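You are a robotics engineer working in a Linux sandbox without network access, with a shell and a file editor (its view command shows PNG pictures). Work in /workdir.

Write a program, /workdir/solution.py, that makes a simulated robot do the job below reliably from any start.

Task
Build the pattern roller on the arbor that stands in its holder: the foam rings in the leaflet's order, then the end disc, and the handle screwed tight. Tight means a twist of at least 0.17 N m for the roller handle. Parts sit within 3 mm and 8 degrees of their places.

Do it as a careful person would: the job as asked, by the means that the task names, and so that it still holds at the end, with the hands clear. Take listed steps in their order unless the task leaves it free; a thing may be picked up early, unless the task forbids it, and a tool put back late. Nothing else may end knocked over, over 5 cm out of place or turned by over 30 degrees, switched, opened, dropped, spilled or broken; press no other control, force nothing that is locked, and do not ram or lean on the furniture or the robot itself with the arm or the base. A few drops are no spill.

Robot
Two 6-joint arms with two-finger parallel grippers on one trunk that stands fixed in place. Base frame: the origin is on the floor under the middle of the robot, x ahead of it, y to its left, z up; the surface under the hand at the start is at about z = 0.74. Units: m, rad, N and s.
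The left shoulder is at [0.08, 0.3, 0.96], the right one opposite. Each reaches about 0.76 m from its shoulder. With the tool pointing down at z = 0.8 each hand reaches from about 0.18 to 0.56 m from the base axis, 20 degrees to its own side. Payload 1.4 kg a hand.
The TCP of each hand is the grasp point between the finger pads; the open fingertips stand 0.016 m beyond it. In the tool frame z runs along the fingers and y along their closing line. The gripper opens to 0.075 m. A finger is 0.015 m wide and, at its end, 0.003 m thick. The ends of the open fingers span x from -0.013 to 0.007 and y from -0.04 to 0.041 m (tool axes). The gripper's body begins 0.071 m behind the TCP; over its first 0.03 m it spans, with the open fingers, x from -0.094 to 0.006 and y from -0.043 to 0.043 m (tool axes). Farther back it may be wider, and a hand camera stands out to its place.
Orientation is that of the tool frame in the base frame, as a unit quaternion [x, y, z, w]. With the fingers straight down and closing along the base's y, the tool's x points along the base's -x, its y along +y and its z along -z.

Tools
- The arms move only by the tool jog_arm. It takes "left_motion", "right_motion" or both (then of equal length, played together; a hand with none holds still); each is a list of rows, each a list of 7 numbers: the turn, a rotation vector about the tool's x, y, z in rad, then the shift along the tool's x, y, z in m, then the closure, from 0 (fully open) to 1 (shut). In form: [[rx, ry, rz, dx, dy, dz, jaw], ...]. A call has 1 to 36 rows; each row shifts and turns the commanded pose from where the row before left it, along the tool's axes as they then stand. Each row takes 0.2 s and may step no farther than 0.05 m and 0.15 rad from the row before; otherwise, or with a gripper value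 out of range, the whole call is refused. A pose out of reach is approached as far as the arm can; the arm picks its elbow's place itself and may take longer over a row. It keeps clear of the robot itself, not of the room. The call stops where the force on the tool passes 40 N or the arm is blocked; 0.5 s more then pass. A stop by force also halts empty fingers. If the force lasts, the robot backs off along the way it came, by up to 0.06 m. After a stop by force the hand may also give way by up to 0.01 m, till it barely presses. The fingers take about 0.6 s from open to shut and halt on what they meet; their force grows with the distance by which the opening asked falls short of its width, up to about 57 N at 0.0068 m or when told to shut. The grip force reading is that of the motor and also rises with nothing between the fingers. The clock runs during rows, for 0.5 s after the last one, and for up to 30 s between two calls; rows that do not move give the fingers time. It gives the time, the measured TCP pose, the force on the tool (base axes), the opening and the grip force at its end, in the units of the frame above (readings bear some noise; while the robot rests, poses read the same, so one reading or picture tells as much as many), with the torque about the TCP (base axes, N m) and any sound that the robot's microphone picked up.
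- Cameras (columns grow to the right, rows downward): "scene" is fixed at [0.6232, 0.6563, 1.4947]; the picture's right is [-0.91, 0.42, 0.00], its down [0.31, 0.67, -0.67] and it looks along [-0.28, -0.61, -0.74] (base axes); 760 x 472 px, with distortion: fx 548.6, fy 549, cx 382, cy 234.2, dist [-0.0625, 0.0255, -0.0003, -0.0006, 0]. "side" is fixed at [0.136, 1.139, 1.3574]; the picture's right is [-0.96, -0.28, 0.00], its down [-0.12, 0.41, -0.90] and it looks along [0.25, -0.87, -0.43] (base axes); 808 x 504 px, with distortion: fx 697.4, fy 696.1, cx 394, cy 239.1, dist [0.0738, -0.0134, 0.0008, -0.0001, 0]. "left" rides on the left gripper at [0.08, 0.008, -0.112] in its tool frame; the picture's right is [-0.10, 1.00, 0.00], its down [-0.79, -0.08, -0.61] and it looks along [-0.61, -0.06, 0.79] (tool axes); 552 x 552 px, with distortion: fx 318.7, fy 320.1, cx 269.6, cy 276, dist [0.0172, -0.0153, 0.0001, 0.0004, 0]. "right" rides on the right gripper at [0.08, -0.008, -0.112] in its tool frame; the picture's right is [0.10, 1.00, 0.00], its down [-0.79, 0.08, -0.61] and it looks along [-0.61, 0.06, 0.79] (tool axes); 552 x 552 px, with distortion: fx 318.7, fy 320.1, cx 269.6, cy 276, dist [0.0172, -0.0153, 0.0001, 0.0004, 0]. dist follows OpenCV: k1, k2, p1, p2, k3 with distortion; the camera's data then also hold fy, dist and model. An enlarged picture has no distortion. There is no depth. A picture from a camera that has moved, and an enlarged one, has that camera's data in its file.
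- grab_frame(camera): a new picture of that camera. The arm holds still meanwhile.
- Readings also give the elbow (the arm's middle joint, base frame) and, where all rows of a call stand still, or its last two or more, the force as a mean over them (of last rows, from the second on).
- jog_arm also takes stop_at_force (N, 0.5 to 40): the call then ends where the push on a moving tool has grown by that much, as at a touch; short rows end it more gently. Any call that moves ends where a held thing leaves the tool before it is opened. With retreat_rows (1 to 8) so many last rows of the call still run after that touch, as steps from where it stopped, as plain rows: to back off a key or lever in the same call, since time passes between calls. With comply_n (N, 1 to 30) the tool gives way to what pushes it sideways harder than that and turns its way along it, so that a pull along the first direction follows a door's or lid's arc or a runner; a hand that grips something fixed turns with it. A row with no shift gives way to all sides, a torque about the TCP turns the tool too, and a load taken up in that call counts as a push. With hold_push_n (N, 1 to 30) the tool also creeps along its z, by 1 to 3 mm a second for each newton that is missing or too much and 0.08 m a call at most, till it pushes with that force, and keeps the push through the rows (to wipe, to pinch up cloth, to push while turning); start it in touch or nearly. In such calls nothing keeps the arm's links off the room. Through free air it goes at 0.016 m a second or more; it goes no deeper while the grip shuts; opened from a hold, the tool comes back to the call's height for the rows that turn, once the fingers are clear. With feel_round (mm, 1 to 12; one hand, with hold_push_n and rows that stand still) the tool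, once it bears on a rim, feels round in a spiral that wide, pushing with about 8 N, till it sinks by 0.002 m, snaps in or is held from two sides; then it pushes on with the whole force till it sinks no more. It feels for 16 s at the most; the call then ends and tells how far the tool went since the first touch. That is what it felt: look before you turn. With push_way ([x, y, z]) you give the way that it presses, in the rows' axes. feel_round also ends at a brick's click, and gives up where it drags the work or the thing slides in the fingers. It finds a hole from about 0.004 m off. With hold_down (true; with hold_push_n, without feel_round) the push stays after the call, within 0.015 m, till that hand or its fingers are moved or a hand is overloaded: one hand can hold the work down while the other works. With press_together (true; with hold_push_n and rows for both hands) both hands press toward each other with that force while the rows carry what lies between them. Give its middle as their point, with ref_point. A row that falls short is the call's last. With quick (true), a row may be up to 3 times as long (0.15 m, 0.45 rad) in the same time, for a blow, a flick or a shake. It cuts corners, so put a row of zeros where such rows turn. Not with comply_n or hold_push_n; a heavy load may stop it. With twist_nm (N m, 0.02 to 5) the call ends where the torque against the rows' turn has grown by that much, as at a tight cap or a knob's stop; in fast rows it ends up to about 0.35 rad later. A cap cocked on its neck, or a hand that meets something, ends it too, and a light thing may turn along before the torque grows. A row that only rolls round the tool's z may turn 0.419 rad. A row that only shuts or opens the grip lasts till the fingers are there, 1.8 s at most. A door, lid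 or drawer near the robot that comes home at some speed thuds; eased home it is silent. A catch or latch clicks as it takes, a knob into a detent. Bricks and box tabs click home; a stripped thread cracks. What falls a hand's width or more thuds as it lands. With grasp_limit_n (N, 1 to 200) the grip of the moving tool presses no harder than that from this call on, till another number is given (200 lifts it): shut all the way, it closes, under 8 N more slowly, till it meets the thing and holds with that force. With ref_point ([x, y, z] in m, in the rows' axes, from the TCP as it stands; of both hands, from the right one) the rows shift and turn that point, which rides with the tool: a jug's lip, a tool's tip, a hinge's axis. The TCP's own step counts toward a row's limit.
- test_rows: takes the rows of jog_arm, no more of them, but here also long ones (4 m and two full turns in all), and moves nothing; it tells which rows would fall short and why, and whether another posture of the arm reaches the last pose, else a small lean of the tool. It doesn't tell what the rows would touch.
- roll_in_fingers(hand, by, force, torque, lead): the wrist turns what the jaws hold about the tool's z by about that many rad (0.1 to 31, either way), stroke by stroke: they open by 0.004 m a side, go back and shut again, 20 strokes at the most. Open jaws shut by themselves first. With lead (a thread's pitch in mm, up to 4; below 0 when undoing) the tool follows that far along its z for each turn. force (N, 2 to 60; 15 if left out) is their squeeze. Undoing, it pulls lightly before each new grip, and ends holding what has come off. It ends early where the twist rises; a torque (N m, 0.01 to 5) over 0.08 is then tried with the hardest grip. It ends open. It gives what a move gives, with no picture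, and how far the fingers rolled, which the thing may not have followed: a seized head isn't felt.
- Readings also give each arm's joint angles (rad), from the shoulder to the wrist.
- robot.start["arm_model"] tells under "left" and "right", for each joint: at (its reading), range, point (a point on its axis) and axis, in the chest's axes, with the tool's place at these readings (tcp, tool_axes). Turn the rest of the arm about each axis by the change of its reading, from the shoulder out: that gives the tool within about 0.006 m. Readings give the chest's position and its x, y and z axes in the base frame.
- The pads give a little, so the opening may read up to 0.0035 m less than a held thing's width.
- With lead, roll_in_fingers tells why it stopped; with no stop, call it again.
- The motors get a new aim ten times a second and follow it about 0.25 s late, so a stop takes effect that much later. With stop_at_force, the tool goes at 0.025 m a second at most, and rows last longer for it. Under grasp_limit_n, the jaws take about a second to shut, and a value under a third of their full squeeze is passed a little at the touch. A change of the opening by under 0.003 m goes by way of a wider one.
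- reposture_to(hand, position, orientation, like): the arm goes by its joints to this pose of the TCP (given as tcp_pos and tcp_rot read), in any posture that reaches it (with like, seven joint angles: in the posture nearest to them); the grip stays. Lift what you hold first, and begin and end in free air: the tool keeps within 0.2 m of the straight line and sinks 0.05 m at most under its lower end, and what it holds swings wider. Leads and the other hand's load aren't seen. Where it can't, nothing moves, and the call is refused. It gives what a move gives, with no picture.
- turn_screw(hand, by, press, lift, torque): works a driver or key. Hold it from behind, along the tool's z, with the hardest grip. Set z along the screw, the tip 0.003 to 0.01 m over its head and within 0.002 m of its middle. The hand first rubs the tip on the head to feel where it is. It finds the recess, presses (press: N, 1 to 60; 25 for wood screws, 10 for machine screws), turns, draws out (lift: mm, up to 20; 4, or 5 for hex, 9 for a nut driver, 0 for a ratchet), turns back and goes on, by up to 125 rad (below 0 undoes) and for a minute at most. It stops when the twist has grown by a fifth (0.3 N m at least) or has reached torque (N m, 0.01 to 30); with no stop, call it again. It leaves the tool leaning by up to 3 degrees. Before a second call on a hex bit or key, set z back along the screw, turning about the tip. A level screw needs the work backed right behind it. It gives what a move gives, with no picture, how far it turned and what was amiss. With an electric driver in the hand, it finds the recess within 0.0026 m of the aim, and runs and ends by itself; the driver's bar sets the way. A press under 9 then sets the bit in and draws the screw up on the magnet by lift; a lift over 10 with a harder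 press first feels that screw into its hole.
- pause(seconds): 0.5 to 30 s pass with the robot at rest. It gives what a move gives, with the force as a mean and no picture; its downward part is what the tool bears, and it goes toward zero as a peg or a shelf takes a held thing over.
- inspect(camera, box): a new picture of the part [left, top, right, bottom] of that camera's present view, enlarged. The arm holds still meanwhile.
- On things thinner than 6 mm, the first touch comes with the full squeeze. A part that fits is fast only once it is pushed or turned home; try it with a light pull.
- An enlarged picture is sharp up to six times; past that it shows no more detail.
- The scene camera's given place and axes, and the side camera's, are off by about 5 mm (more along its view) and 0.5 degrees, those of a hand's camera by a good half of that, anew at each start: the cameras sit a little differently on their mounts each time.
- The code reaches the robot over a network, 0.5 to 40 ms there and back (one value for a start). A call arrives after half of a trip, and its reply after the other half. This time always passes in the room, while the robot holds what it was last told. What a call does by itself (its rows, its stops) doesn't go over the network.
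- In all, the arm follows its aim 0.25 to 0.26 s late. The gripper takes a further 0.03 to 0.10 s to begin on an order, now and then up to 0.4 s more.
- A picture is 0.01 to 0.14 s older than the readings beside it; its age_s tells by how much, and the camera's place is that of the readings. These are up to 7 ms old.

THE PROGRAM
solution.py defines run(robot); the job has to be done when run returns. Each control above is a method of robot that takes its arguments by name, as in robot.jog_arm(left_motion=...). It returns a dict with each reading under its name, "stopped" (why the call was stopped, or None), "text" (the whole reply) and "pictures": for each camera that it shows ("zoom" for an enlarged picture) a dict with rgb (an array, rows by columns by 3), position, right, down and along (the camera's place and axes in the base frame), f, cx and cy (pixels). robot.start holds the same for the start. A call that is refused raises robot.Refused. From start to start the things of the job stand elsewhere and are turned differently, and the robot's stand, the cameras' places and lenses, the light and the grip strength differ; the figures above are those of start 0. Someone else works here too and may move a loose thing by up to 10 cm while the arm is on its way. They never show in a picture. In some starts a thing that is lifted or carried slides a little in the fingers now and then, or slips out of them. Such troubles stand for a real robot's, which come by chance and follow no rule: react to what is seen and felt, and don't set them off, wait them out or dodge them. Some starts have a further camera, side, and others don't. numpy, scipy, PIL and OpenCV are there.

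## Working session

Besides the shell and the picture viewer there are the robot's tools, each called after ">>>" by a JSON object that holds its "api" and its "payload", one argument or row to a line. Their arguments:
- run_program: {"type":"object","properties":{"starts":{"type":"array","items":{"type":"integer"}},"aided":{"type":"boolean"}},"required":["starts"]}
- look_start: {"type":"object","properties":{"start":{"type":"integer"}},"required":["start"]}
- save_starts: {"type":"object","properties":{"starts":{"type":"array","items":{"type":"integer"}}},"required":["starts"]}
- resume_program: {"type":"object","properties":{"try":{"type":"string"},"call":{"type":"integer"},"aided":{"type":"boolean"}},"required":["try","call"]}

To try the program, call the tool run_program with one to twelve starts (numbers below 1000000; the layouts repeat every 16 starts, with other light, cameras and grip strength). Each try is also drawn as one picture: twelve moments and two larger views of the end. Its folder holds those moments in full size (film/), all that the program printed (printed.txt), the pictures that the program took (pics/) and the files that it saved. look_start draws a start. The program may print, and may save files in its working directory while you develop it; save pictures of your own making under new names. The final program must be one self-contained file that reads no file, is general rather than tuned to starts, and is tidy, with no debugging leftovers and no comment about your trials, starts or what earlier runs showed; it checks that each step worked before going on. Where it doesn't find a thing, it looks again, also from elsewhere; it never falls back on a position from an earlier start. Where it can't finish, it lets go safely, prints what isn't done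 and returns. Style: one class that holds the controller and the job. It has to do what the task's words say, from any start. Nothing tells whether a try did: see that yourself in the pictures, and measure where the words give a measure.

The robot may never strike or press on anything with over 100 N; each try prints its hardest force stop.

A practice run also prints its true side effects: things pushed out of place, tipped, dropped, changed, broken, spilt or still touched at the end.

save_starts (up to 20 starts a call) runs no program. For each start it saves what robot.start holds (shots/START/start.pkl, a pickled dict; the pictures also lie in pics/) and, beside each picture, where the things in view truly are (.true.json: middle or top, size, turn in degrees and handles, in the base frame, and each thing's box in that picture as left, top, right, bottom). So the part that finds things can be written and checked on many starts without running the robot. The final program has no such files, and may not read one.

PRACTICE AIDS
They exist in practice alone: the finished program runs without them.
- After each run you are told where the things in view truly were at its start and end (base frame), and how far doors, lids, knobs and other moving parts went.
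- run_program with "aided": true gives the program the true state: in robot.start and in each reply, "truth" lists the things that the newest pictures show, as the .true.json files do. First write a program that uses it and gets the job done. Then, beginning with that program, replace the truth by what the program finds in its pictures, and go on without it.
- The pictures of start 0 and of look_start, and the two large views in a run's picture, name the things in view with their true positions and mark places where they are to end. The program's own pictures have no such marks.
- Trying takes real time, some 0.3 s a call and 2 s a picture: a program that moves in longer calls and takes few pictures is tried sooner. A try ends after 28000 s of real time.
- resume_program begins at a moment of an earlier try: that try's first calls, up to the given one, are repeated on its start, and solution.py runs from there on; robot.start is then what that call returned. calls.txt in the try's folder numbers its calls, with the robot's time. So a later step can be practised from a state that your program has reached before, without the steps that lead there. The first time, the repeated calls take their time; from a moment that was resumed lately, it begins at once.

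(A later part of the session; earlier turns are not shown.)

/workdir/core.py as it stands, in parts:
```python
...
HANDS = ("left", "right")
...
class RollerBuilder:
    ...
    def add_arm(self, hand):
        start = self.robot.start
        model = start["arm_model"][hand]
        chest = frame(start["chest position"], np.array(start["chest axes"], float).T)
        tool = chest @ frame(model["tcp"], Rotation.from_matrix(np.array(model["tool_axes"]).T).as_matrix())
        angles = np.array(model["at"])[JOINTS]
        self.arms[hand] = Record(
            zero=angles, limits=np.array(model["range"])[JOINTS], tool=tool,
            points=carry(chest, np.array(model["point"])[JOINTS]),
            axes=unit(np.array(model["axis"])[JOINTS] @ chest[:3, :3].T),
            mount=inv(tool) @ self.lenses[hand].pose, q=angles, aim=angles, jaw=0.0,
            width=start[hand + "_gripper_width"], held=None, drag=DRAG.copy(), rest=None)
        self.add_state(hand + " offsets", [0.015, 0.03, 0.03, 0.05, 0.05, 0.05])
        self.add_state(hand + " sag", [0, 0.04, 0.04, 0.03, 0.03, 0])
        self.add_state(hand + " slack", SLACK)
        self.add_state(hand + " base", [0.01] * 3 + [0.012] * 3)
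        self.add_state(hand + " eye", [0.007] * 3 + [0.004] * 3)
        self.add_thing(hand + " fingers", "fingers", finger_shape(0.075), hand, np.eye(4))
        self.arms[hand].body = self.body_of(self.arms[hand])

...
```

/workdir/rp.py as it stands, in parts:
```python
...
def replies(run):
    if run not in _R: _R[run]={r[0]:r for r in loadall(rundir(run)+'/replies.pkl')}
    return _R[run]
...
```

```bash
cd /workdir && cat src/g_mount.py src/h_run.py; cat dev.py; cat lg; cat build.py
```

```text
    # ----- putting on -----

    def over_arbor(self, hand, height, yaw):
        """The tool's pose that holds the part on the arbor's axis."""
        return self.pose("arbor") @ upright(np.multiply.outer(height, UP), yaw) @ self.relative(hand, self.arms[hand].held)

    def height(self, name):
        return self.relative(name, "arbor")[2, 3]

    def seat(self):
        """The height on the arbor at which the next ring or the disc comes to rest."""
        return FLANGE + RING_HEIGHT * len(self.stack)

    def jostled(self):
        """The arbor has play in its holder; after a touch it may stand a little differently."""
        self.assume("arbor", "holder", np.eye(4), ARBOR_PLAY)

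    def add_to_stack(self, name, height):
        self.assume(name, "arbor", upright(height * UP, yaw_of(self.relative(name, "arbor"))),
                    [0.004, 0.004, 0.03, 0.0003, 0.0003, 0.001 if name == "handle" else 0.0003])
        self.stack.append(name)
        self.jostled()

    def bring(self, hand):
        """Carries the held part over the arbor and tells the yaw at which it will go on."""
        name = self.arms[hand].held
        yaws = np.arange(0, 2 * np.pi, np.pi / 2 if name in self.rings else np.pi / 36)
        q, cost = self.costs(hand, self.over_arbor(hand, STUD_TOP + 0.022, yaws), None, self.stack + ["arbor"])
        cost = worst(cost + 0.3 * q[:, 5] ** 2, 12 if name == "handle" else 0, 0)
        if np.isinf(cost.min()):
            raise RuntimeError(f"the {name} can't reach the arbor as it is held")
        self.go(hand, q[cost.argmin()])
        self.sight(hand, 0.06)
        return yaws[cost.argmin()]

    def sight(self, hand, lowest=SHAFT_TOP - 0.025):
        """Sees the held part together with the arbor down to this height; above the stud, from all sides."""
        name = self.arms[hand].held
        points = np.r_[carry(self.pose(name), self.things[name].shape.core),
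                       carry(self.pose("arbor"), np.outer([lowest, STUD_TOP], UP))]
        view = self.look(hand, points, 0.012)
        self.check_hold(hand, view)
        seen = [self.observe(view, other) for other in self.stack[-2:] + ["arbor"]]
        for camera in self.fixed_cameras if self.height(name) > STUD_TOP - 0.005 or not any(seen) else []:
            view = self.look(camera, points, 0.02)
            seen += [all([self.observe(view, other) for other in (*self.stack[-1:], name, "arbor")][-2:])]
        if not any(seen):
            raise RuntimeError("the arbor is not seen under the hand")

    def line_up(self, hand, mouth, yaw, play, aside):
        """Brings the held part just over a step of the arbor, till the pictures show it true within the play."""
        def hover():
            q = self.joints_for(hand, shifted(self.over_arbor(hand, mouth - 0.001, yaw), aside), self.arms[hand].q)[0]
            return self.tool(hand, self.dipped(hand, q, -0.005))

        for _ in range(6):
            self.settle(hand, hover(), play)
            self.sight(hand)
            if norm(self.misfit(hand, hover(), play)[0]) < 1.2:
                return

    def enter(self, hand, mouth, yaw, play, depth):
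        """Sinks the held part over a step of the arbor. If it rests on the step, it is lifted and tried again."""
        arm = self.arms[hand]
        for attempt in range(10):
            self.line_up(hand, mouth, yaw, play, turn(2.4 * attempt * UP)[0] * play[1] * (attempt > 1))
            self.travel(hand, [self.dipped(hand, arm.q, self.height(arm.held) - mouth + depth)], step=0.004, free=False)
            self.check_hold(hand, self.close_up(hand, arm.held))
            if self.height(arm.held) < mouth - 0.6 * depth:
                return
            self.travel(hand, [self.dipped(hand, arm.q, self.height(arm.held) - mouth - 0.005)], free=False)
            self.jostled()
            self.sight(hand)
        raise RuntimeError(f"the {arm.held} does not go onto the arbor")

    def mount(self, hand):
        """Threads the held ring or disc onto the arbor, guides it down as far as the palm allows and lets it go."""
        name, yaw = self.arms[hand].held, self.bring(hand)
        if name == "disc":
            self.enter(hand, STUD_TOP, yaw, (0.04, 0.0006, 0.0025), 0.008)
        else:
            self.settle(hand, self.over_arbor(hand, STUD_TOP + 0.008, yaw), (0.04, 0.002, 0.005))
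            self.enter(hand, SHAFT_TOP, yaw, (0.025, 0.0013, 0.0025), 0.012)
        release = max(self.seat() + 0.002, STUD_TOP - PALM_DEPTH)
        if self.height(name) > release + 0.003:
            self.straight(hand, self.over_arbor(hand, release, yaw), 0.008, False)
        self.let_go(hand, "arbor")
        self.add_to_stack(name, self.seat())
        self.rise(hand, STUD_TOP + 0.02 - release)
        if not any(self.watch(camera, name) for camera in [hand] + self.fixed_cameras):
            self.assume(self.stack.pop(), None, None)
            raise RuntimeError(f"the {name} is not seen on its seat")

    # ----- screwing -----

    def start_thread(self, hand):
        """Sets the held handle on the stud and gives it a first turn under a light push."""
        yaw = self.bring(hand)
        self.enter(hand, STUD_TOP, yaw, (0.025, 0.0006, 0.0025), 0.011)
        poses = self.over_arbor(hand, self.height("handle") - 0.003, yaw - np.linspace(0, np.pi / 3, 13)[1:])
        self.travel(hand, self.joints_for(hand, poses, self.arms[hand].q)[0], free=False)
        self.let_go(hand, "arbor")
        self.add_to_stack("handle", self.height("handle"))

    def plan_strokes(self, hand):
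        """The tilt, and the first and last heading, of the widest strokes that are easy on the arm."""
        swings, tilts = sweep(range(-180, 180, 5))
        headings = self.bearing(hand, self.pose("handle")[:3, 3]) + swings
        cost = self.costs(hand, self.grasp_poses("handle", headings, tilts), OPENING["handle"], self.stack + ["arbor"])[1]
        cost = (cost + 0.1 * swings ** 2 + 5 * (tilts - 0.6) ** 2).reshape(-1, len(TILTS))
        wide, narrow = worst(cost, 26, 0), worst(cost, 14, 0)
        best, steps = (wide.argmin(), 26) if wide.min() < narrow.min() + 1.5 else (narrow.argmin(), 14)
        if np.isinf(narrow.min()):
            raise RuntimeError("the arm has no room to turn the handle")
        return tilts[best], headings[best], headings[best] - np.radians(5 * steps)

    def heading(self, hand):
        return yaw_of(self.tool(hand)[:, 1:]) - np.pi / 2

    def swing(self, hand, heading, tilt, push=0.0):
        """Takes the hand round the handle to a heading; while it turns the handle, it bears down a little."""
        start = np.array([self.heading(hand), np.arccos(-self.tool(hand)[2, 2])])
        change = wrap([heading, tilt] - start)
        steps = start + np.outer(np.linspace(0, 1, int(norm(change) / 0.1) + 2)[1:], change)
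        poses = shifted(self.grasp_poses("handle", *steps.T), -push * UP)
        self.travel(hand, self.joints_for(hand, poses, self.arms[hand].q)[0], free=not push)

    def gauge(self, hand):
        """Sees how the handle stands, and tells the gap between it and the end disc."""
        self.jostled()
        view = self.look(hand, carry(self.pose("handle"), np.outer([-0.02, 0.05], UP)), 0.015)
        for other in self.stack[-3:-1]:
            self.observe(view, other)
        for doubt in (1, 4):
            self.loosen("handle", doubt * np.array([0.005, 0.005, 0.06, 0.0001, 0.0001, 0.0003]))
            if self.observe(view, "handle"):
                return self.relative("handle", "disc")[2, 3] - DISC_HEIGHT
        raise RuntimeError("the handle is not seen on the stud")

    def stroke(self, hand, last, tilt, slack):
        """Turns the gripped handle toward the last heading and gives the twist readings on the way.

        Given the reading of a slack thread, it goes in short steps and ends once the handle is tight.
        """
        start = self.heading(hand)
        heading, twists = last + wrap(start - last), []
        while heading > last + 0.03 and not self.tight(twists, slack):
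            step = np.pi if slack is None else np.clip(TIGHT + slack - (twists or [0.1])[-1], 0.05, 0.3)
            heading = max(last, heading - step)
            self.swing(hand, heading, tilt, 0.0015)
            twists.append(self.reply[hand + "_ft_torque"][2])
        turned, handle = wrap(self.heading(hand) - start), self.things["handle"]
        handle.pose = handle.pose @ upright(turned / (2 * np.pi) * PITCH * UP, turned)
        return twists

    @staticmethod
    def tight(twists, slack):
        return slack is not None and len(twists) > 1 and min(twists[-2:]) > slack + TIGHT

    def screw(self):
        """Turns the handle down stroke by stroke until it is tight on the end disc."""
        hand = self.main_hand()
        tilt, first, last = self.plan_strokes(hand)
        if not self.at_arbor(hand):
            grasp = self.grasp_poses("handle", (first + last) / 2, tilt)
            self.go(hand, self.joints_for(hand, grasp @ frame(-HOVER * UP))[0], OPENING["handle"])
            self.gauge(hand)
            self.straight(hand, self.grasp_poses("handle", (first + last) / 2, tilt))
        running, slack = [0.05], None
        for _ in range(45):
            heading = first - (first - yaw_of(self.pose("handle")) - np.pi / 2) % (np.pi / 3)
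            self.swing(hand, heading, tilt)
            gap = self.gauge(hand)
            if slack is None and (gap < 0.0008 or running[-1] > np.median(running) + 0.2):
                slack = np.clip(np.median(running), 0, 0.15)
            heading -= wrap(heading - yaw_of(self.pose("handle")) - np.pi / 2, np.pi / 3)
            self.settle(hand, self.grasp_poses("handle", heading, tilt), (0.05, 0.002, 0.004))
            self.grip(hand, 0, 2, grasp_limit_n=GENTLE if slack is None else FIRM)
            if not 0.018 < self.arms[hand].width < 0.03:
                raise RuntimeError("the fingers did not close on the handle")
            twists = self.stroke(hand, last, tilt, slack)
            self.grip(hand, OPENING["handle"])
            running += twists
            if self.tight(twists, slack):
                if self.gauge(hand) > 0.0015:
                    raise RuntimeError("the handle binds before it reaches the end disc")
                return
        raise RuntimeError("the handle does not get tight")

    # ----- the whole job -----

    def at_arbor(self, hand):
        return "arbor" in self.known() and norm(self.relative(hand, "arbor")[:2, 3]) < 0.035

    def withdraw(self, hand):
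        """Takes the hand off the arbor or up from the table."""
        if not self.arms[hand].held:
            self.grip(hand, 0.06)
        if self.at_arbor(hand) and "handle" in self.stack:
            self.straight(hand, self.tool(hand) @ frame(-HOVER * UP))
        else:
            missing = TABLE + (STUD_TOP + 0.035 if self.at_arbor(hand) else HOVER) - self.tool(hand)[2, 3]
            if missing > 0.005:
                self.rise(hand, missing)

    def free_hands(self):
        """Ends with both hands empty and in free air."""
        for hand, arm in self.arms.items():
            if arm.held and arm.width < 0.006:
                self.assume(arm.held, None, None)
                arm.held = None
            self.withdraw(hand)
            if arm.held:
                self.set_down(hand)

    def check_arbor(self):
        """A part that got lost may have fallen onto the arbor. If it has slid to its seat, it counts as put on."""
        lost = [name for name in self.missing() if (self.things[name].kind,) == ORDER[len(self.stack):][:1]]
        hand, arbor = self.main_hand(), self.pose("arbor")
        self.park(HANDS[hand == "left"])
        if lost and self.vantage(hand, arbor[:3, 3] + 0.14 * UP, 0.25, slant=0.6):
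            view = self.look(hand)
            self.scan(view)
            heights = np.arange(self.seat(), STUD_TOP + 0.005, 0.008)
            poses = [arbor @ upright(height * UP, yaw) for height in heights for yaw in np.radians([0, 30, 60])]
            if lost[0] in self.missing() and self.match(view, lost[0], poses, [0.06, 0.06, 0.15, 0.001, 0.001, 0.004]):
                if lost[0] != "handle" and abs(self.height(lost[0]) - self.seat()) < 0.003:
                    self.add_to_stack(lost[0], self.seat())

    def build(self):
        while len(self.stack) < len(ORDER) - 1:
            self.mount(self.fetch(ORDER[len(self.stack)]))
        if "handle" not in self.stack:
            self.start_thread(self.fetch("handle"))
        self.screw()

    def attempt(self, *steps):
        """Runs the steps and tells whether all of them worked."""
        try:
            for step in steps:
                step()
        except (RuntimeError, self.robot.Refused) as trouble:
            print(f"Trouble: {trouble}")
            return False
        return True

    def run(self):
        self.read(self.robot.start)
        done, setbacks = self.attempt(self.survey, self.build), []
        while not done and "arbor" in self.known() and setbacks.count(len(self.stack)) < 4:
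            setbacks.append(len(self.stack))
            done = self.attempt(self.free_hands, self.jostled, self.check_arbor, self.build)
        self.attempt(self.free_hands, *(functools.partial(self.park, hand) for hand in HANDS))
        if done:
            print("The roller is built and its handle is tight.")
        else:
            print("Not done: " + ", ".join([f"putting on the {kind} part" for kind in ORDER[len(self.stack):]]
                                           + ["tightening the handle"]))


def run(robot):
    RollerBuilder(robot).run()
import sys, os, pickle, time, traceback
sys.path.insert(0, '/workdir')
import draw
np.set_printoptions(precision=1, suppress=True, linewidth=220, floatmode='fixed')
LOG = open('log.txt', 'w', buffering=1); os.makedirs('dbg', exist_ok=True); os.makedirs('snap', exist_ok=True)
T0 = time.time()
class Tap:
    def __init__(s, robot, n=0):
        s.r = robot; s.start = robot.start; s.Refused = robot.Refused; s.n = n; s.f = open('replies.pkl', 'wb'); s.truth = robot.start.get('truth')
        pickle.dump((0, 'start', None, robot.start), s.f)
    def __getattr__(s, name):
        def call(**k):
            s.n += 1
            try: r = getattr(s.r, name)(**k)
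            except s.Refused as e:
                log('REFUSED', name, e); pickle.dump((s.n, name, k, str(e)), s.f); raise
            s.truth = r.get('truth', s.truth)
            pickle.dump((s.n, name, k, {**r, 'pictures': {c: {a: b for a, b in p.items() if a != 'rgb'} for c, p in r['pictures'].items()}}), s.f); s.f.flush()
            extra = [l for l in r['text'].split('\n') if not l.startswith(('t:', 'left_', 'right_', 'chest', 'left joints', 'right joints')) and 'f, cx and cy' not in l]
            if name not in ('inspect', 'grab_frame') and (extra or r['stopped']): log('TEXT', r['stopped'], extra)
            return r
        return call
TAP = None
def log(*a): print(f'[{TAP.n if TAP else 0}]', *a, file=LOG)
def deg(a): return np.degrees(a)
def six(d): return f'{deg(d[:3])} {d[3:]*1e3}'
class Dev(RollerBuilder):
    def snap(s, tag):
        pickle.dump({k: v for k, v in s.__dict__.items() if k not in ('robot', 'shapes', 'things', 'reply')} | {'things': {n: (t.kind, t.parent, t.pose) for n, t in s.things.items()}, 'reply': {k: v for k, v in s.reply.items() if k != 'pictures'}}, open(f'snap/{TAP.n:04d}_{tag}.pkl', 'wb'))
    @classmethod
    def load(cls, robot, path):
        s = cls(Record(start=pickle.load(open('/workdir/shots/0/start.pkl', 'rb')))); d = pickle.load(open(path, 'rb'))
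        for h in HANDS: d['arms'][h] = Record(**{**vars(s.arms[h]), **vars(d['arms'][h])})
        s.__dict__.update(d); s.robot = robot
        s.things = {n: Record(moves=0, kind=k, parent=p, pose=T, shape=finger_shape(round(s.arms[p].width, 3)) if k == 'fingers' else s.shapes[k]) for n, (k, p, T) in s.things.items()}
        return s
    def fit(s, view, name, *a, **k):
        f = s.lastfit = super().fit(view, name, *a, **k); return f
    def observe(s, view, name, *a, **k):
        ok = super().observe(view, name, *a, **k); f = s.lastfit
        if f is not None:
            log(f'   obs {view.camera} {name}: {ok} m{f.match:.2f} c{f.colour:.2f} o{f.odd:.1f} s{f.share:.2f}')
            if ok is False or (view.camera in HANDS and view.f > 400) or view.f > 2000:
                try: cv2.imwrite(f'dbg/{TAP.n:04d}_{view.camera[:2]}_{name.replace(" ", "")}.jpg', draw.crop(s, view, name, f, 390, f'{TAP.n} {ok}'))
                except Exception: pass
        return ok
    def search(s, view, name, *a, **k):
        ok = super().search(view, name, *a, **k)
        log('   search', view.camera, name, ok, s.pose(name)[:3, 3] * 1e3 if ok else ''); return ok
    def travel(s, hand, corners, *a, **k):
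        arm = s.arms[hand]; q0 = arm.q; super().travel(hand, corners, *a, **k)
        log('   travel', hand, len(corners), 'err', (arm.q - corners[-1]) * 1e3, difference(s.tool(hand), s.tool(hand, corners[-1]))[3:] * 1e3, 'mv', (corners[-1] - q0) * 1e3 if abs(corners[-1] - q0).max() < .05 else '')
    def sight(s, hand, *a, **k):
        s.state(hand, 'moved'); super().sight(hand, *a, **k); s.state(hand, 'seen ')
    def enter(s, hand, *a, **k):
        super().enter(hand, *a, **k); s.state(hand, 'entered'); s.true(s.arms[hand].held)
    def let_go(s, hand, *a, **k):
        n = s.arms[hand].held; s.state(hand, 'let_go'); super().let_go(hand, *a, **k); s.true(n)
    def gauge(s, hand):
        s.snap('gauge'); g = super().gauge(hand); log('GAP %.2f' % (g * 1e3), six(difference(s.relative('handle', 'arbor'), upright([0, 0, 0], yaw_of(s.relative('handle', 'arbor')))))); s.true('handle'); return g
    def stroke(s, hand, last, tilt, slack):
        h = s.heading(hand); t = super().stroke(hand, last, tilt, slack); log('STROKE %.0f -> %.0f' % (deg(h), deg(s.heading(hand))), slack, t, s.reply[hand + '_contact_force'], s.arms[hand].width); return t
    def plan_strokes(s, hand):
        p = super().plan_strokes(hand); log('STROKES', deg(np.array(p))); return p
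    def state(s, hand, tag=''):
        r = s.reply; arm = s.arms[hand]
        log(tag, 'rel', six(difference(s.relative(arm.held, 'arbor'), upright([0, 0, 0], np.round(yaw_of(s.relative(arm.held, 'arbor')) / (np.pi / 2)) * np.pi / 2 if arm.held in s.rings else yaw_of(s.relative(arm.held, 'arbor'))))) if arm.held else '', 'F', r.get(hand + '_mean force', r[hand + '_contact_force']), r[hand + '_ft_torque'], 'w', arm.width, r[hand + '_grip_force'])
    def true(s, name):
        k = {'holder': 'arbor', 'handle': 'roller handle'}.get(name, s.things[name].kind); p = s.pose(name)
        c = [t for t in TAP.truth or [] if k in t['name']]
        if c:
            t = min(c, key=lambda t: norm(p[:3, 3] - t['centre'])); log('TRUE', name, t['centre'], t['yaw'], t['tilt'], t['foot_top_z'], 'est', p[:3, 3] * 1e3, '%.1f' % deg(yaw_of(p)))
def _traced(n):
    def f(s, *a, **k):
        if n in SNAP: s.snap(n)
        log('>>', n, *[(' '.join(f'{u}={v:.2f}' if isinstance(v, float) else f'{u}={v}' for u, v in vars(x).items() if not isinstance(v, np.ndarray)) if isinstance(x, Record) else x) for x in a if not isinstance(x, np.ndarray)], f't={s.reply.get("t")} real={time.time() - T0:.0f} cpu={time.process_time():.0f}')
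        try: return getattr(RollerBuilder, n)(s, *a, **k)
        except RuntimeError as e: log('!!', n, e); raise
    return f
SNAP = ('pick', 'fetch', 'mount', 'screw', 'free_hands', 'check_arbor', 'start_thread', 'line_up', 'set_down', 'hunt')
for _n in SNAP + ('survey', 'bring', 'park', 'vantage'):
    if hasattr(RollerBuilder, _n): setattr(Dev, _n, _traced(_n))
def begin(robot, snap=None):
    global TAP
    TAP = Tap(robot, int(os.path.basename(snap)[:4]) if snap else 0)
    return Dev.load(TAP, snap) if snap else Dev(TAP)
def run(robot):
    b = begin(robot)
    try: b.run()
    except Exception: log(traceback.format_exc()); raise
    import resource; log('END', resource.getrusage(0).ru_maxrss // 1024, 'MB', f't={b.reply.get("t")} real={time.time() - T0:.0f} cpu={time.process_time():.0f}')
#!/bin/bash
# lg run start from to [exclude]
awk -F'[][]' -v a=$3 -v b=$4 '$2>=a && $2<=b' /workdir/runs/$(printf %03d $1)_start$2/log.txt | grep -v -E "${5:-moved}" | sed -E 's/  +/ /g; s/ t=.*//' | cut -c1-150
import glob,sys
src=''.join(open(f).read() for f in sorted(glob.glob('/workdir/src/*.py')))
open('/workdir/core.py','w').write(src)
if len(sys.argv)>1:
    if sys.argv[1]=='final': open('/workdir/solution.py','w').write(src)
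    else: open('/workdir/solution.py','w').write(src+'\n\n'+open('/workdir/dev.py').read()+'\n\n'+(open(sys.argv[1]).read() if sys.argv[1]!='dev' else ''))
```

```bash
cd /workdir && grep -E '>>|!!|TEXT|REFUSED' runs/013_start2/log.txt | sed -E 's/ t=.*//' | cut -c1-160 | head -120
```

```text
[0] >> survey
[0] >> hunt ['holder']
[0] >> park right
[1] >> vantage left 0.42 0.0 0.9
[3] >> vantage left 0.33 -0.6 0.8
[5] >> vantage left 0.33 0.6 0.65
[7] >> park left
[8] >> vantage right 0.42 0.0 0.9
[10] >> vantage right 0.33 -0.6 0.8
[12] >> vantage right 0.33 0.6 0.65
[14] >> park left
[14] >> park right
[15] >> hunt ['dotted ring 1', 'ribbed ring 1', 'diamond ring 1', 'striped ring 1', 'diamond ring 2', 'ribbed ring 2', 'dotted ring 2', 'disc', 'handle']
[15] >> fetch dotted
[15] >> pick cost=0.08 name=dotted ring 2 hand=right heading=0.04 tilt=0.52 direct=True
[15] >> park left
[23] !! pick something is in the right hand's way
[23] !! fetch something is in the right hand's way
[23] >> free_hands
[26] >> check_arbor
[26] >> park left
[26] >> fetch dotted
[26] >> pick cost=0.08 name=dotted ring 2 hand=right heading=0.04 tilt=0.52 direct=True
[26] >> park left
[42] >> mount right
[42] >> bring right
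[55] >> line_up right 0.182 0.0 (0.025, 0.0013, 0.0025)
[58] !! line_up something is in the right hand's way
[58] !! mount something is in the right hand's way
[58] >> free_hands
[60] >> set_down right
[75] >> check_arbor
[75] >> park right
[76] >> fetch dotted
[76] >> pick cost=0.13 name=dotted ring 2 hand=left heading=-1.57 tilt=0.52 direct=True
[76] >> park right
[84] >> mount left
[84] >> bring left
[89] >> line_up left 0.182 1.5707963267948966 (0.025, 0.0013, 0.0025)
[106] >> fetch ribbed
[106] >> pick cost=0.20 name=ribbed ring 1 hand=right heading=1.15 tilt=0.44 direct=True
[106] >> park left
[123] >> mount right
[123] >> bring right
[136] >> line_up right 0.182 4.71238898038469 (0.025, 0.0013, 0.0025)
[139] !! line_up something is in the right hand's way
[139] !! mount something is in the right hand's way
[139] >> free_hands
[141] >> set_down right
[156] >> check_arbor
[156] >> park right
[158] >> fetch ribbed
[158] >> pick cost=0.09 name=ribbed ring 1 hand=left heading=-1.57 tilt=0.52 direct=True
[158] >> park right
[166] >> mount left
[166] >> bring left
[171] >> line_up left 0.182 0.0 (0.025, 0.0013, 0.0025)
[180] >> fetch diamond
[180] >> pick cost=0.02 name=diamond ring 1 hand=left heading=-0.61 tilt=0.52 direct=True
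[180] >> park right
[188] >> mount left
[188] >> bring left
[193] >> line_up left 0.182 4.71238898038469 (0.025, 0.0013, 0.0025)
[201] >> fetch striped
[201] >> pick cost=0.19 name=striped ring 1 hand=right heading=1.36 tilt=0.52 direct=True
[201] >> park left
[219] >> mount right
[219] >> bring right
[227] !! mount something is in the right hand's way
[227] >> free_hands
[229] >> set_down right
[244] >> check_arbor
[244] >> park right
[246] >> fetch striped
[246] >> pick cost=0.07 name=striped ring 1 hand=right heading=1.56 tilt=0.52 direct=True
[246] >> park left
[247] TEXT None ["right hand out of reach, approached as far as the arm can: row 1 (row 1: the arm would meet the robot's body; short by 0.004 m and 0.017 rad)"
[250] TEXT None ["right hand out of reach, approached as far as the arm can: row 5 (row 5: the arm would meet the robot's body; short by 0.032 m and 0.105 rad)"
[253] >> hunt ['striped ring 1']
[253] >> park left
[253] >> park right
[254] TEXT None ['right hand out of reach, approached as far as the arm can: row 5 (row 5: joint 1 at its end (1 is at the shoulder); short by 0.016 m and 0.035
[255] >> pick cost=0.07 name=striped ring 1 hand=right heading=1.46 tilt=0.52 direct=True
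[255] >> park left
[256] TEXT None ['right hand out of reach, approached as far as the arm can: row 1 (row 1: joint 1 at its end (1 is at the shoulder); short by 0.017 m and 0.052
[257] TEXT None ['right hand out of reach, approached as far as the arm can: row 21 (row 21: the arm is stretched; short by 0.023 m and 0.052 rad)']
[259] TEXT None ['right hand out of reach, approached as far as the arm can: row 1 (row 1: the arm is stretched; short by 0.029 m and 0.07 rad)']
[267] !! pick something is in the right hand's way
[267] !! fetch something is in the right hand's way
[267] >> free_hands
[269] >> check_arbor
[269] >> park right
[271] >> fetch striped
[271] >> pick cost=0.07 name=striped ring 1 hand=right heading=1.46 tilt=0.52 direct=True
[271] >> park left
[272] TEXT None ['right hand out of reach, approached as far as the arm can: row 4 (row 4: joint 4 at its end (1 is at the shoulder); short by 0.012 m and 0.052
[275] TEXT None ['right hand out of reach, approached as far as the arm can: row 12 (row 12: joint 1 at its end (1 is at the shoulder); short by 0.041 m and 0.1
[276] TEXT None ["right hand out of reach, approached as far as the arm can: row 7 (row 7: the arm would meet the robot's body; short by 0.013 m and 0.052 rad)"
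[277] TEXT None ["right hand out of reach, approached as far as the arm can: row 1 (row 1: the arm would meet the robot's body; short by 0.004 m and 0.017 rad)"
[279] TEXT None ["right hand out of reach, approached as far as the arm can: row 2 (row 2: the arm would meet the robot's body; short by 0.031 m and 0.087 rad)"
[280] TEXT None ["right hand out of reach, approached as far as the arm can: row 4 (row 4: the arm would meet the robot's body; short by 0.011 m and 0.017 rad)"
[280] >> hunt ['striped ring 1']
[280] >> park left
[280] >> park right
[281] TEXT None ["right hand out of reach, approached as far as the arm can: row 1 (row 1: the arm would meet the robot's body; short by 0.027 m and 0.017 rad)"
[282] >> pick cost=0.08 name=striped ring 1 hand=right heading=1.55 tilt=0.52 direct=True
[282] >> park left
[282] !! pick the right arm has no clear way
[282] !! fetch the right arm has no clear way
[282] >> free_hands
[284] >> check_arbor
[284] >> park right
[285] TEXT None ["right hand out of reach, approached as far as the arm can: row 1 (row 1: the arm would meet the robot's body; short by 0.02 m and 0.14 rad)"]
[285] >> fetch striped
[285] >> pick cost=0.08 name=striped ring 1 hand=right heading=1.55 tilt=0.52 direct=True
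[285] >> park left
[285] !! pick the right arm has no clear way
[285] !! fetch the right arm has no clear way
[285] >> free_hands
[287] >> check_arbor
```

```bash
cd /workdir && cat rp.py; cat t_drag.py; grep -hE 'TEXT' runs/013_start*/log.txt | sed -E 's/^\[[0-9]+\] //; s/[0-9.]+/N/g' | cut -c1-220 | sort | uniq -c | sort -rn | head -30; df -h /workdir | tail -1; du -sh runs
```

```text
"""offline helpers: load a snapshot, step through recorded calls"""
import pickle,sys,glob,os,json,numpy as np,cv2
from core import *
import draw
np.set_printoptions(precision=1, suppress=True, linewidth=220, floatmode='fixed')
def six(d): return f'{np.degrees(d[:3])} {d[3:]*1e3}'
def loadall(p):
    f=open(p,'rb'); out=[]
    while True:
        try: out.append(pickle.load(f))
        except (EOFError,pickle.UnpicklingError): return out
def rundir(n): return glob.glob(f'/workdir/runs/{int(n):03d}_*')[0] if not isinstance(n,tuple) else f'/workdir/runs/{n[0]:03d}_start{n[1]}'
def snapshot(path):
    s=RollerBuilder(Record(start=pickle.load(open('/workdir/shots/0/start.pkl','rb')))); d=pickle.load(open(path,'rb'))
    for h in HANDS: d['arms'][h]=Record(**{**vars(s.arms[h]),**vars(d['arms'][h])})
    s.__dict__.update(d)
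    s.things={n:Record(moves=0,kind=k,parent=p,pose=T,shape=finger_shape(round(s.arms[p].width,3)) if k=='fingers' else s.shapes[k]) for n,(k,p,T) in s.things.items()}
    return s
def snap(run,n): return snapshot(sorted(glob.glob(rundir(run)+f'/snap/{n:04d}_*'))[0])
_R={}
def replies(run):
    if run not in _R: _R[run]={r[0]:r for r in loadall(rundir(run)+'/replies.pkl')}
    return _R[run]
def picfile(run,n):
    calls=[i for i,r in replies(run).items() if r[1] in('inspect','grab_frame')]
    files=sorted(glob.glob(rundir(run)+'/pics/*.png'),key=lambda f:int(os.path.basename(f).split('_')[0]))
    return files[len(files)-len(calls):][calls.index(n)]
def picture(run,n,cam=None):
    _,name,k,r=replies(run)[n]
    if n==0: return cam,r['pictures'][cam]
    key='zoom' if name=='inspect' else k['camera']
    f=picfile(run,n)
    return k['camera'],{**r['pictures'][key],'rgb':cv2.imread(f)[...,::-1]}
def advance(b,run,a,z):
    for n in range(a+1,z+1):
        _,name,k,r=replies(run)[n]
        if name not in('inspect','grab_frame'): b.read(r)
def view(b,run,n,cam=None): return b.develop(*picture(run,n,cam))
from rp import *
def track(run,hand):
    R=replies(run); b=RollerBuilder(Record(start=R[0][3])); arm=b.arms[hand]; aim=arm.q.copy(); P=b.forward(hand,aim)[0]; out=[]
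    for n in sorted(R)[1:]:
        _,name,k,r=R[n]
        if name!='jog_arm' or isinstance(r,str): continue
        q0=arm.q.copy(); b.read(r)
        if hand+'_motion' not in k: continue
        aims=[aim]
        for row in k[hand+'_motion']:
            P=P@frame(row[3:6],turn(row[:3]))
            for _ in range(4):
                T,J=b.forward(hand,aim); aim=aim+solve(J.T@J+1e-9*np.eye(6),J.T@difference(P,T))
            aims.append(aim)
        if r['stopped']: aim=arm.q.copy(); P=b.forward(hand,aim)[0]
        out.append(Record(n=n,q0=q0,q=arm.q.copy(),aims=np.array(aims),r=r,J=b.forward(hand,arm.q)[1]))
    return out
if __name__=='__main__':
    run=(int(sys.argv[1]),int(sys.argv[2])); hand=sys.argv[3]
    np.set_printoptions(precision=0,formatter={'float':lambda x:'%5.0f'%x})
    for c in track(run,hand):
        if int(sys.argv[4])<=c.n<=int(sys.argv[5]): print(c.n,'mv',(c.q-c.q0)*1e3,'lead',(c.aims[-2]-c.q)*1e3,'end',(c.aims[-1]-c.q)*1e3)
    223 TEXT None ['stops so far: N, the hardest at N N']
     43 TEXT None ['right hand out of reach, approached as far as the arm can: row N (row N: joint N at its end (N is at the shoulder); short by N m and N rad)', 'stops so far: N, the hardest at N N']
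     32 TEXT None ["right hand out of reach, approached as far as the arm can: row N (row N: the arm would meet the robot's body; short by N m and N rad)", 'stops so far: N, the hardest at N N']
     10 TEXT None ['left hand out of reach, approached as far as the arm can: row N (row N: joint N at its end (N is at the shoulder); short by N m and N rad)', 'stops so far: N, the hardest at N N']
     10 TEXT None ["right hand out of reach, approached as far as the arm can: row N (row N: the arm would meet the robot's body; short by N m and N rad)"]
      9 TEXT None ["left hand out of reach, approached as far as the arm can: row N (row N: the arm would meet the robot's body; short by N m and N rad)", 'stops so far: N, the hardest at N N']
      6 TEXT None ['right hand out of reach, approached as far as the arm can: row N (row N: joint N, N at its end (N is at the shoulder); short by N m and N rad)', 'stops so far: N, the hardest at N N']
      5 TEXT None ["right hand out of reach, approached as far as the arm can: row N (row N: the arm can't take that pose from this posture; short by N m and N rad)", 'stops so far: N, the hardest at N N']
      4 TEXT None ['right hand out of reach, approached as far as the arm can: row N (row N: joint N at its end (N is at the shoulder); short by N m and N rad)']
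      2 TEXT stopped in row N (right hand): the force on the tool passed its limit at N N (the readings are from after the stop); the commanded pose is now the measured one ['stops so far: N, the hardest at N N', 'stopped in row
      2 TEXT None ['right hand out of reach, approached as far as the arm can: row N (row N: the arm is stretched; short by N m and N rad)']
/dev/vda        252G  3.6G   78G   5% /
2.1G	runs
```

```bash
cd /workdir && python3 t_drag.py 13 2 right 0 60; python3 - <<'E'
from rp import *
R=replies((13,2))
for n in (1,8,10,12,15):
    r=R[n][3]; print(n, R[n][1], len(R[n][2].get('right_motion',[])), r['right_joint angles'], r['t'])
print(R[247][3]['text'])
print(R[0][3]['arm_model']['right'])
E
```

```text
1 mv [-1912  -662   759  -477    16  -394] lead [   -8   -17    16   -20    19   -20] end [   -1    -1    -3     3     4    -5]
9 mv [ 2173   765  -991   230     3   -73] lead [   13    25   -30    27    19   -13] end [    6    -1   -10     5     4     2]
11 mv [  206   201    63  -228   335   738] lead [   10    31     5   -22    21    18] end [    2     1   -16     0     6     3]
13 mv [ -523  -182   338  -250  -810 -1553] lead [  -11   -28    14   -21   -24   -20] end [   -2     1    -5     2    -8    -4]
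15 mv [-1831  -789   588   250   466   876] lead [  -30   -13    16    24    26    25] end [  -21     3    -4     1     9     9]
16 mv [ 1846  1551 -1232  -450   152   177] lead [  -15    42   -42    -8    20    17] end [  -13    44   -44    -8    20    17]
17 mv [   -1    -1    -0     0    -2    -0] lead [  -12    45   -44    -8    22    17] end [  -22     9   -24    15     3    -1]
19 mv [   -2    56    59  -103     0    -2] lead [  -27    46    -1   -20    24     2] end [  -19     8   -22     2     5     2]
21 mv [    2    40    12   -42     4     2] lead [  -32    42     4   -31    23    18] end [  -23     4   -16    -9     5     0]
22 mv [   -0    -4    -0   -26    -2     0] lead [  -35   -33    -8   -14     4     1] end [  -24     6    -8     9     4     1]
23 mv [    0     0     2     1     5    -0] lead [  -35    43   -11    31    21     1] end [  -24     5   -11     9     1     1]
25 mv [    0    -0     0     0     2     0] lead [  -24     5   -11     9    -1     1] end [  -24     5   -11     9    -1     1]
26 mv [   13   -68   -32    96     0    -2] lead [  -18   -34   -35    36     2     2] end [  -18     5   -15    13     2     2]
27 mv [  -17   -22   -43    79    -2     2] lead [  -33   -31   -38    33   -18    17] end [  -22     7   -17     8     1    -0]
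29 mv [    5    75    42   -99     2     5] lead [  -28    38    -2   -19    24    22] end [  -17    -0   -24     5     4     5]
31 mv [    1    29    11   -41     2     3] lead [  -24    41     2   -30    23    21] end [  -12     3   -19    -6     3     3]
32 mv [    0    -5     2   -24     0    -0] lead [  -26   -32   -15   -15     2     2] end [  -14     5   -15    11     2     2]
33 mv [    0    -0     0     0    -2     0] lead [  -28     3   -13    37   -21     1] end [  -16     3   -13    12    -2     1]
34 mv [    1    -1     1     7    -2     0] lead [  -28     4   -14    34   -21     1] end [  -16     4   -14     7    -0     1]
35 mv [    0     0    -0    -0     0     2] lead [  -28     3   -13     7     1    21] end [  -16     3   -13     7     1     2]
36 mv [    0    -0    -0     0    -1     0] lead [  -29     3   -13     7   -21     2] end [  -17     3   -13     7    -0     2]
37 mv [    0     0    -0     0     0    -0] lead [  -29     3   -13     7     1     2] end [  -17     3   -13     7     1     2]
38 mv [    0     0    -0    -0    -0     0] lead [  -30     3   -13     7   -22     2] end [  -18     3   -13     7    -1     2]
39 mv [   -0     0     0     0    -2    -0] lead [  -30     3   -13     7   -20     2] end [  -17     3   -13     7     1     2]
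40 mv [    1     0    -2     0     2    -0] lead [  -19     3   -11     7    -2     2] end [  -19     3   -11     7    -2     2]
41 mv [   14   -85   -79   176    -0    -2] lead [  -19   -39   -29    23     2     3] end [  -19    -2    -9    -3     2     3]
43 mv [  247  -370   -45   420  -342  -600] lead [  -13    32   -24   -24   -19   -13] end [  -26    -2    -5     2     2     6]
47 mv [   -7   -26    90   -64    -4     7] lead [  -37   -30    14   -34   -21    16] end [  -25     4    -4    -7    -0    -3]
48 mv [    3    10    -1    -7    -0    -5] lead [  -39    31    -9   -23     1   -15] end [  -27    -3    -9     5     1     3]
49 mv [   -1    -9     0     0    -0     5] lead [  -38   -26   -10     4     1    17] end [  -25     7   -10     4     1    -1]
50 mv [   -2     5     0    -0     0    -7] lead [  -36    32   -10     4     1   -12] end [  -24     0   -10     4     1     5]
51 mv [   -1    -0    -0    -0    -0     3] lead [  -34     2   -10     4     1    19] end [  -22     2   -10     4     1     1]
52 mv [    2    -0    -0    -0     0     0] lead [  -36     2   -10     4     0     1] end [  -24     2   -10     4     0     1]
53 mv [    0     0     0     0     0     0] lead [  -36     2   -10     4     1     1] end [  -23     2   -10     4     1     1]
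54 mv [   -0    -0    -0     0     0    -0] lead [  -36     2   -10     4     1     2] end [  -23     2   -10     4     1     2]
55 mv [   -0    -0    -0     0    -0     0] lead [  -36     2   -10     4     1     1] end [  -23     2   -10     4     1     1]
56 mv [    1   -60   148  -139    -3    -0] lead [  -36    11    16   -32   -18     1] end [  -24    42    -3    -5     3     1]
57 mv [   -1     1    -0    -2     0     2] lead [  -36    74    -9     5     1    -1] end [  -24    44    -9     5     1    -1]
58 mv [   -0     0    -1     0     0    -0] lead [  -36    77    -8     3     1     1] end [  -24    46    -8     3     1     1]
60 mv [   13     7   -63    71     0     0] lead [  -19    36   -42    31     1     1] end [  -19     3   -22     2     1     1]
1 jog_arm 22 [-1.499, -0.6, 0.0, 2.349, 0.998, 1.566, 0.005] 34.9
8 jog_arm 0 [-1.503, -0.6, 0.0, 2.349, 0.998, 1.566, 0.003] 54.8Traceback (most recent call last):
  File "<stdin>", line 4, in <module>
KeyError: 'right_joint angles'
```

```bash
cd /workdir && python3 - <<'E'
from rp import *
for st in (2,3,4,5,6,7,8,9,10,11,13,14):
    R=replies((13,st))
    for h in HANDS:
        a=np.array([R[n][3][h+'_joint angles'] for n in sorted(R) if not isinstance(R[n][3],str) and h+'_joint angles' in R[n][3]])
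        print(st,h,np.round(a.min(0),2).tolist(),np.round(a.max(0),2).tolist())
E
```

```text
2 left [-0.71, -0.21, 0.0, 0.89, -0.16, 1.22, -0.77] [0.98, 0.66, 0.0, 2.34, 1.51, 2.08, 0.8]
2 right [-2.58, -0.66, 0.0, 0.4, -0.08, 0.48, -1.18] [1.02, 1.24, 0.0, 2.62, 1.51, 1.9, 0.67]
3 left [-0.7, -0.2, 0.0, 0.63, -0.1, 1.0, -1.19] [0.68, 1.34, 0.0, 2.64, 1.48, 2.11, 1.08]
3 right [-1.1, -0.6, 0.0, 0.97, 0.88, 1.13, -0.74] [1.06, 0.73, 0.0, 2.35, 1.03, 2.06, 0.71]
4 left [-0.7, -0.21, 0.0, 1.25, 0.07, 1.2, -1.14] [0.86, 0.84, 0.0, 2.58, 1.48, 2.07, 0.82]
4 right [-0.7, -0.21, 0.0, 0.79, 0.56, 1.07, -0.8] [0.96, 1.04, 0.0, 1.95, 1.36, 2.11, 0.92]
5 left [-0.7, -0.2, 0.0, 0.65, -0.03, 0.83, -1.89] [0.96, 1.15, 0.0, 2.34, 1.47, 2.1, 1.01]
5 right [-0.7, -0.61, 0.0, 0.98, 0.19, 1.11, -0.74] [0.92, 0.88, 0.0, 2.35, 1.51, 1.91, 0.77]
6 left [-1.08, -0.6, 0.0, 0.83, 0.31, 0.87, -1.11] [1.09, 1.19, 0.0, 2.35, 1.46, 2.01, 0.77]
6 right [-0.7, -0.22, 0.0, 0.88, -0.14, 0.95, -1.87] [0.95, 1.15, 0.0, 2.63, 1.48, 2.36, 1.7]
7 left [-2.58, -0.65, 0.0, 0.63, 0.15, 1.09, -0.66] [1.01, 1.09, 0.0, 2.57, 1.52, 2.01, 1.04]
7 right [-2.58, -1.11, 0.0, 0.28, -1.51, 0.51, -2.04] [0.99, 1.35, 0.0, 3.05, 1.53, 1.9, 0.97]
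8 left [-0.7, -0.21, 0.0, 0.72, -0.27, 0.69, -1.26] [0.98, 1.18, 0.0, 2.49, 1.48, 2.42, 0.93]
8 right [-0.7, -0.21, 0.0, 0.77, -0.48, 1.1, -0.66] [0.84, 1.21, 0.0, 2.4, 1.49, 1.88, 0.8]
9 left [-0.7, -0.2, 0.0, 0.74, -0.3, 0.88, -1.24] [1.01, 1.19, 0.0, 2.61, 1.48, 2.31, 1.17]
9 right [-0.7, -0.22, 0.0, 0.73, 0.23, 1.0, -0.9] [0.86, 1.27, 0.0, 1.96, 1.5, 2.17, 1.11]
10 left [-0.7, -0.21, 0.0, 0.83, -0.18, 0.99, -1.21] [0.83, 1.17, 0.0, 2.37, 1.48, 2.08, 1.03]
10 right [-0.7, -0.21, 0.0, 0.77, 0.34, 0.91, -1.23] [1.03, 1.14, 0.0, 1.96, 1.4, 1.87, 0.7]
11 left [-1.49, -0.6, 0.0, 0.77, -0.0, 0.98, -1.22] [0.78, 1.25, 0.0, 2.36, 1.48, 2.06, 1.0]
11 right [-0.71, -0.21, 0.0, 0.86, -0.72, 0.98, -0.72] [1.02, 1.22, 0.0, 2.5, 1.07, 2.02, 0.72]
13 left [-0.72, -0.21, 0.0, 0.62, -0.39, 1.0, -0.72] [0.76, 1.39, 0.0, 2.0, 1.48, 1.99, 0.72]
13 right [-1.1, -0.21, 0.0, 0.72, -0.54, 0.93, -1.19] [0.86, 1.32, 0.0, 2.53, 1.48, 1.94, 0.68]
14 left [-0.7, -0.21, 0.0, 0.77, 0.59, 1.21, -0.3] [1.16, 1.0, 0.0, 1.95, 1.46, 1.89, 0.34]
14 right [-0.78, -0.21, 0.0, 0.64, 0.0, 1.03, -1.14] [0.56, 1.18, 0.0, 2.2, 1.5, 2.17, 1.65]
```

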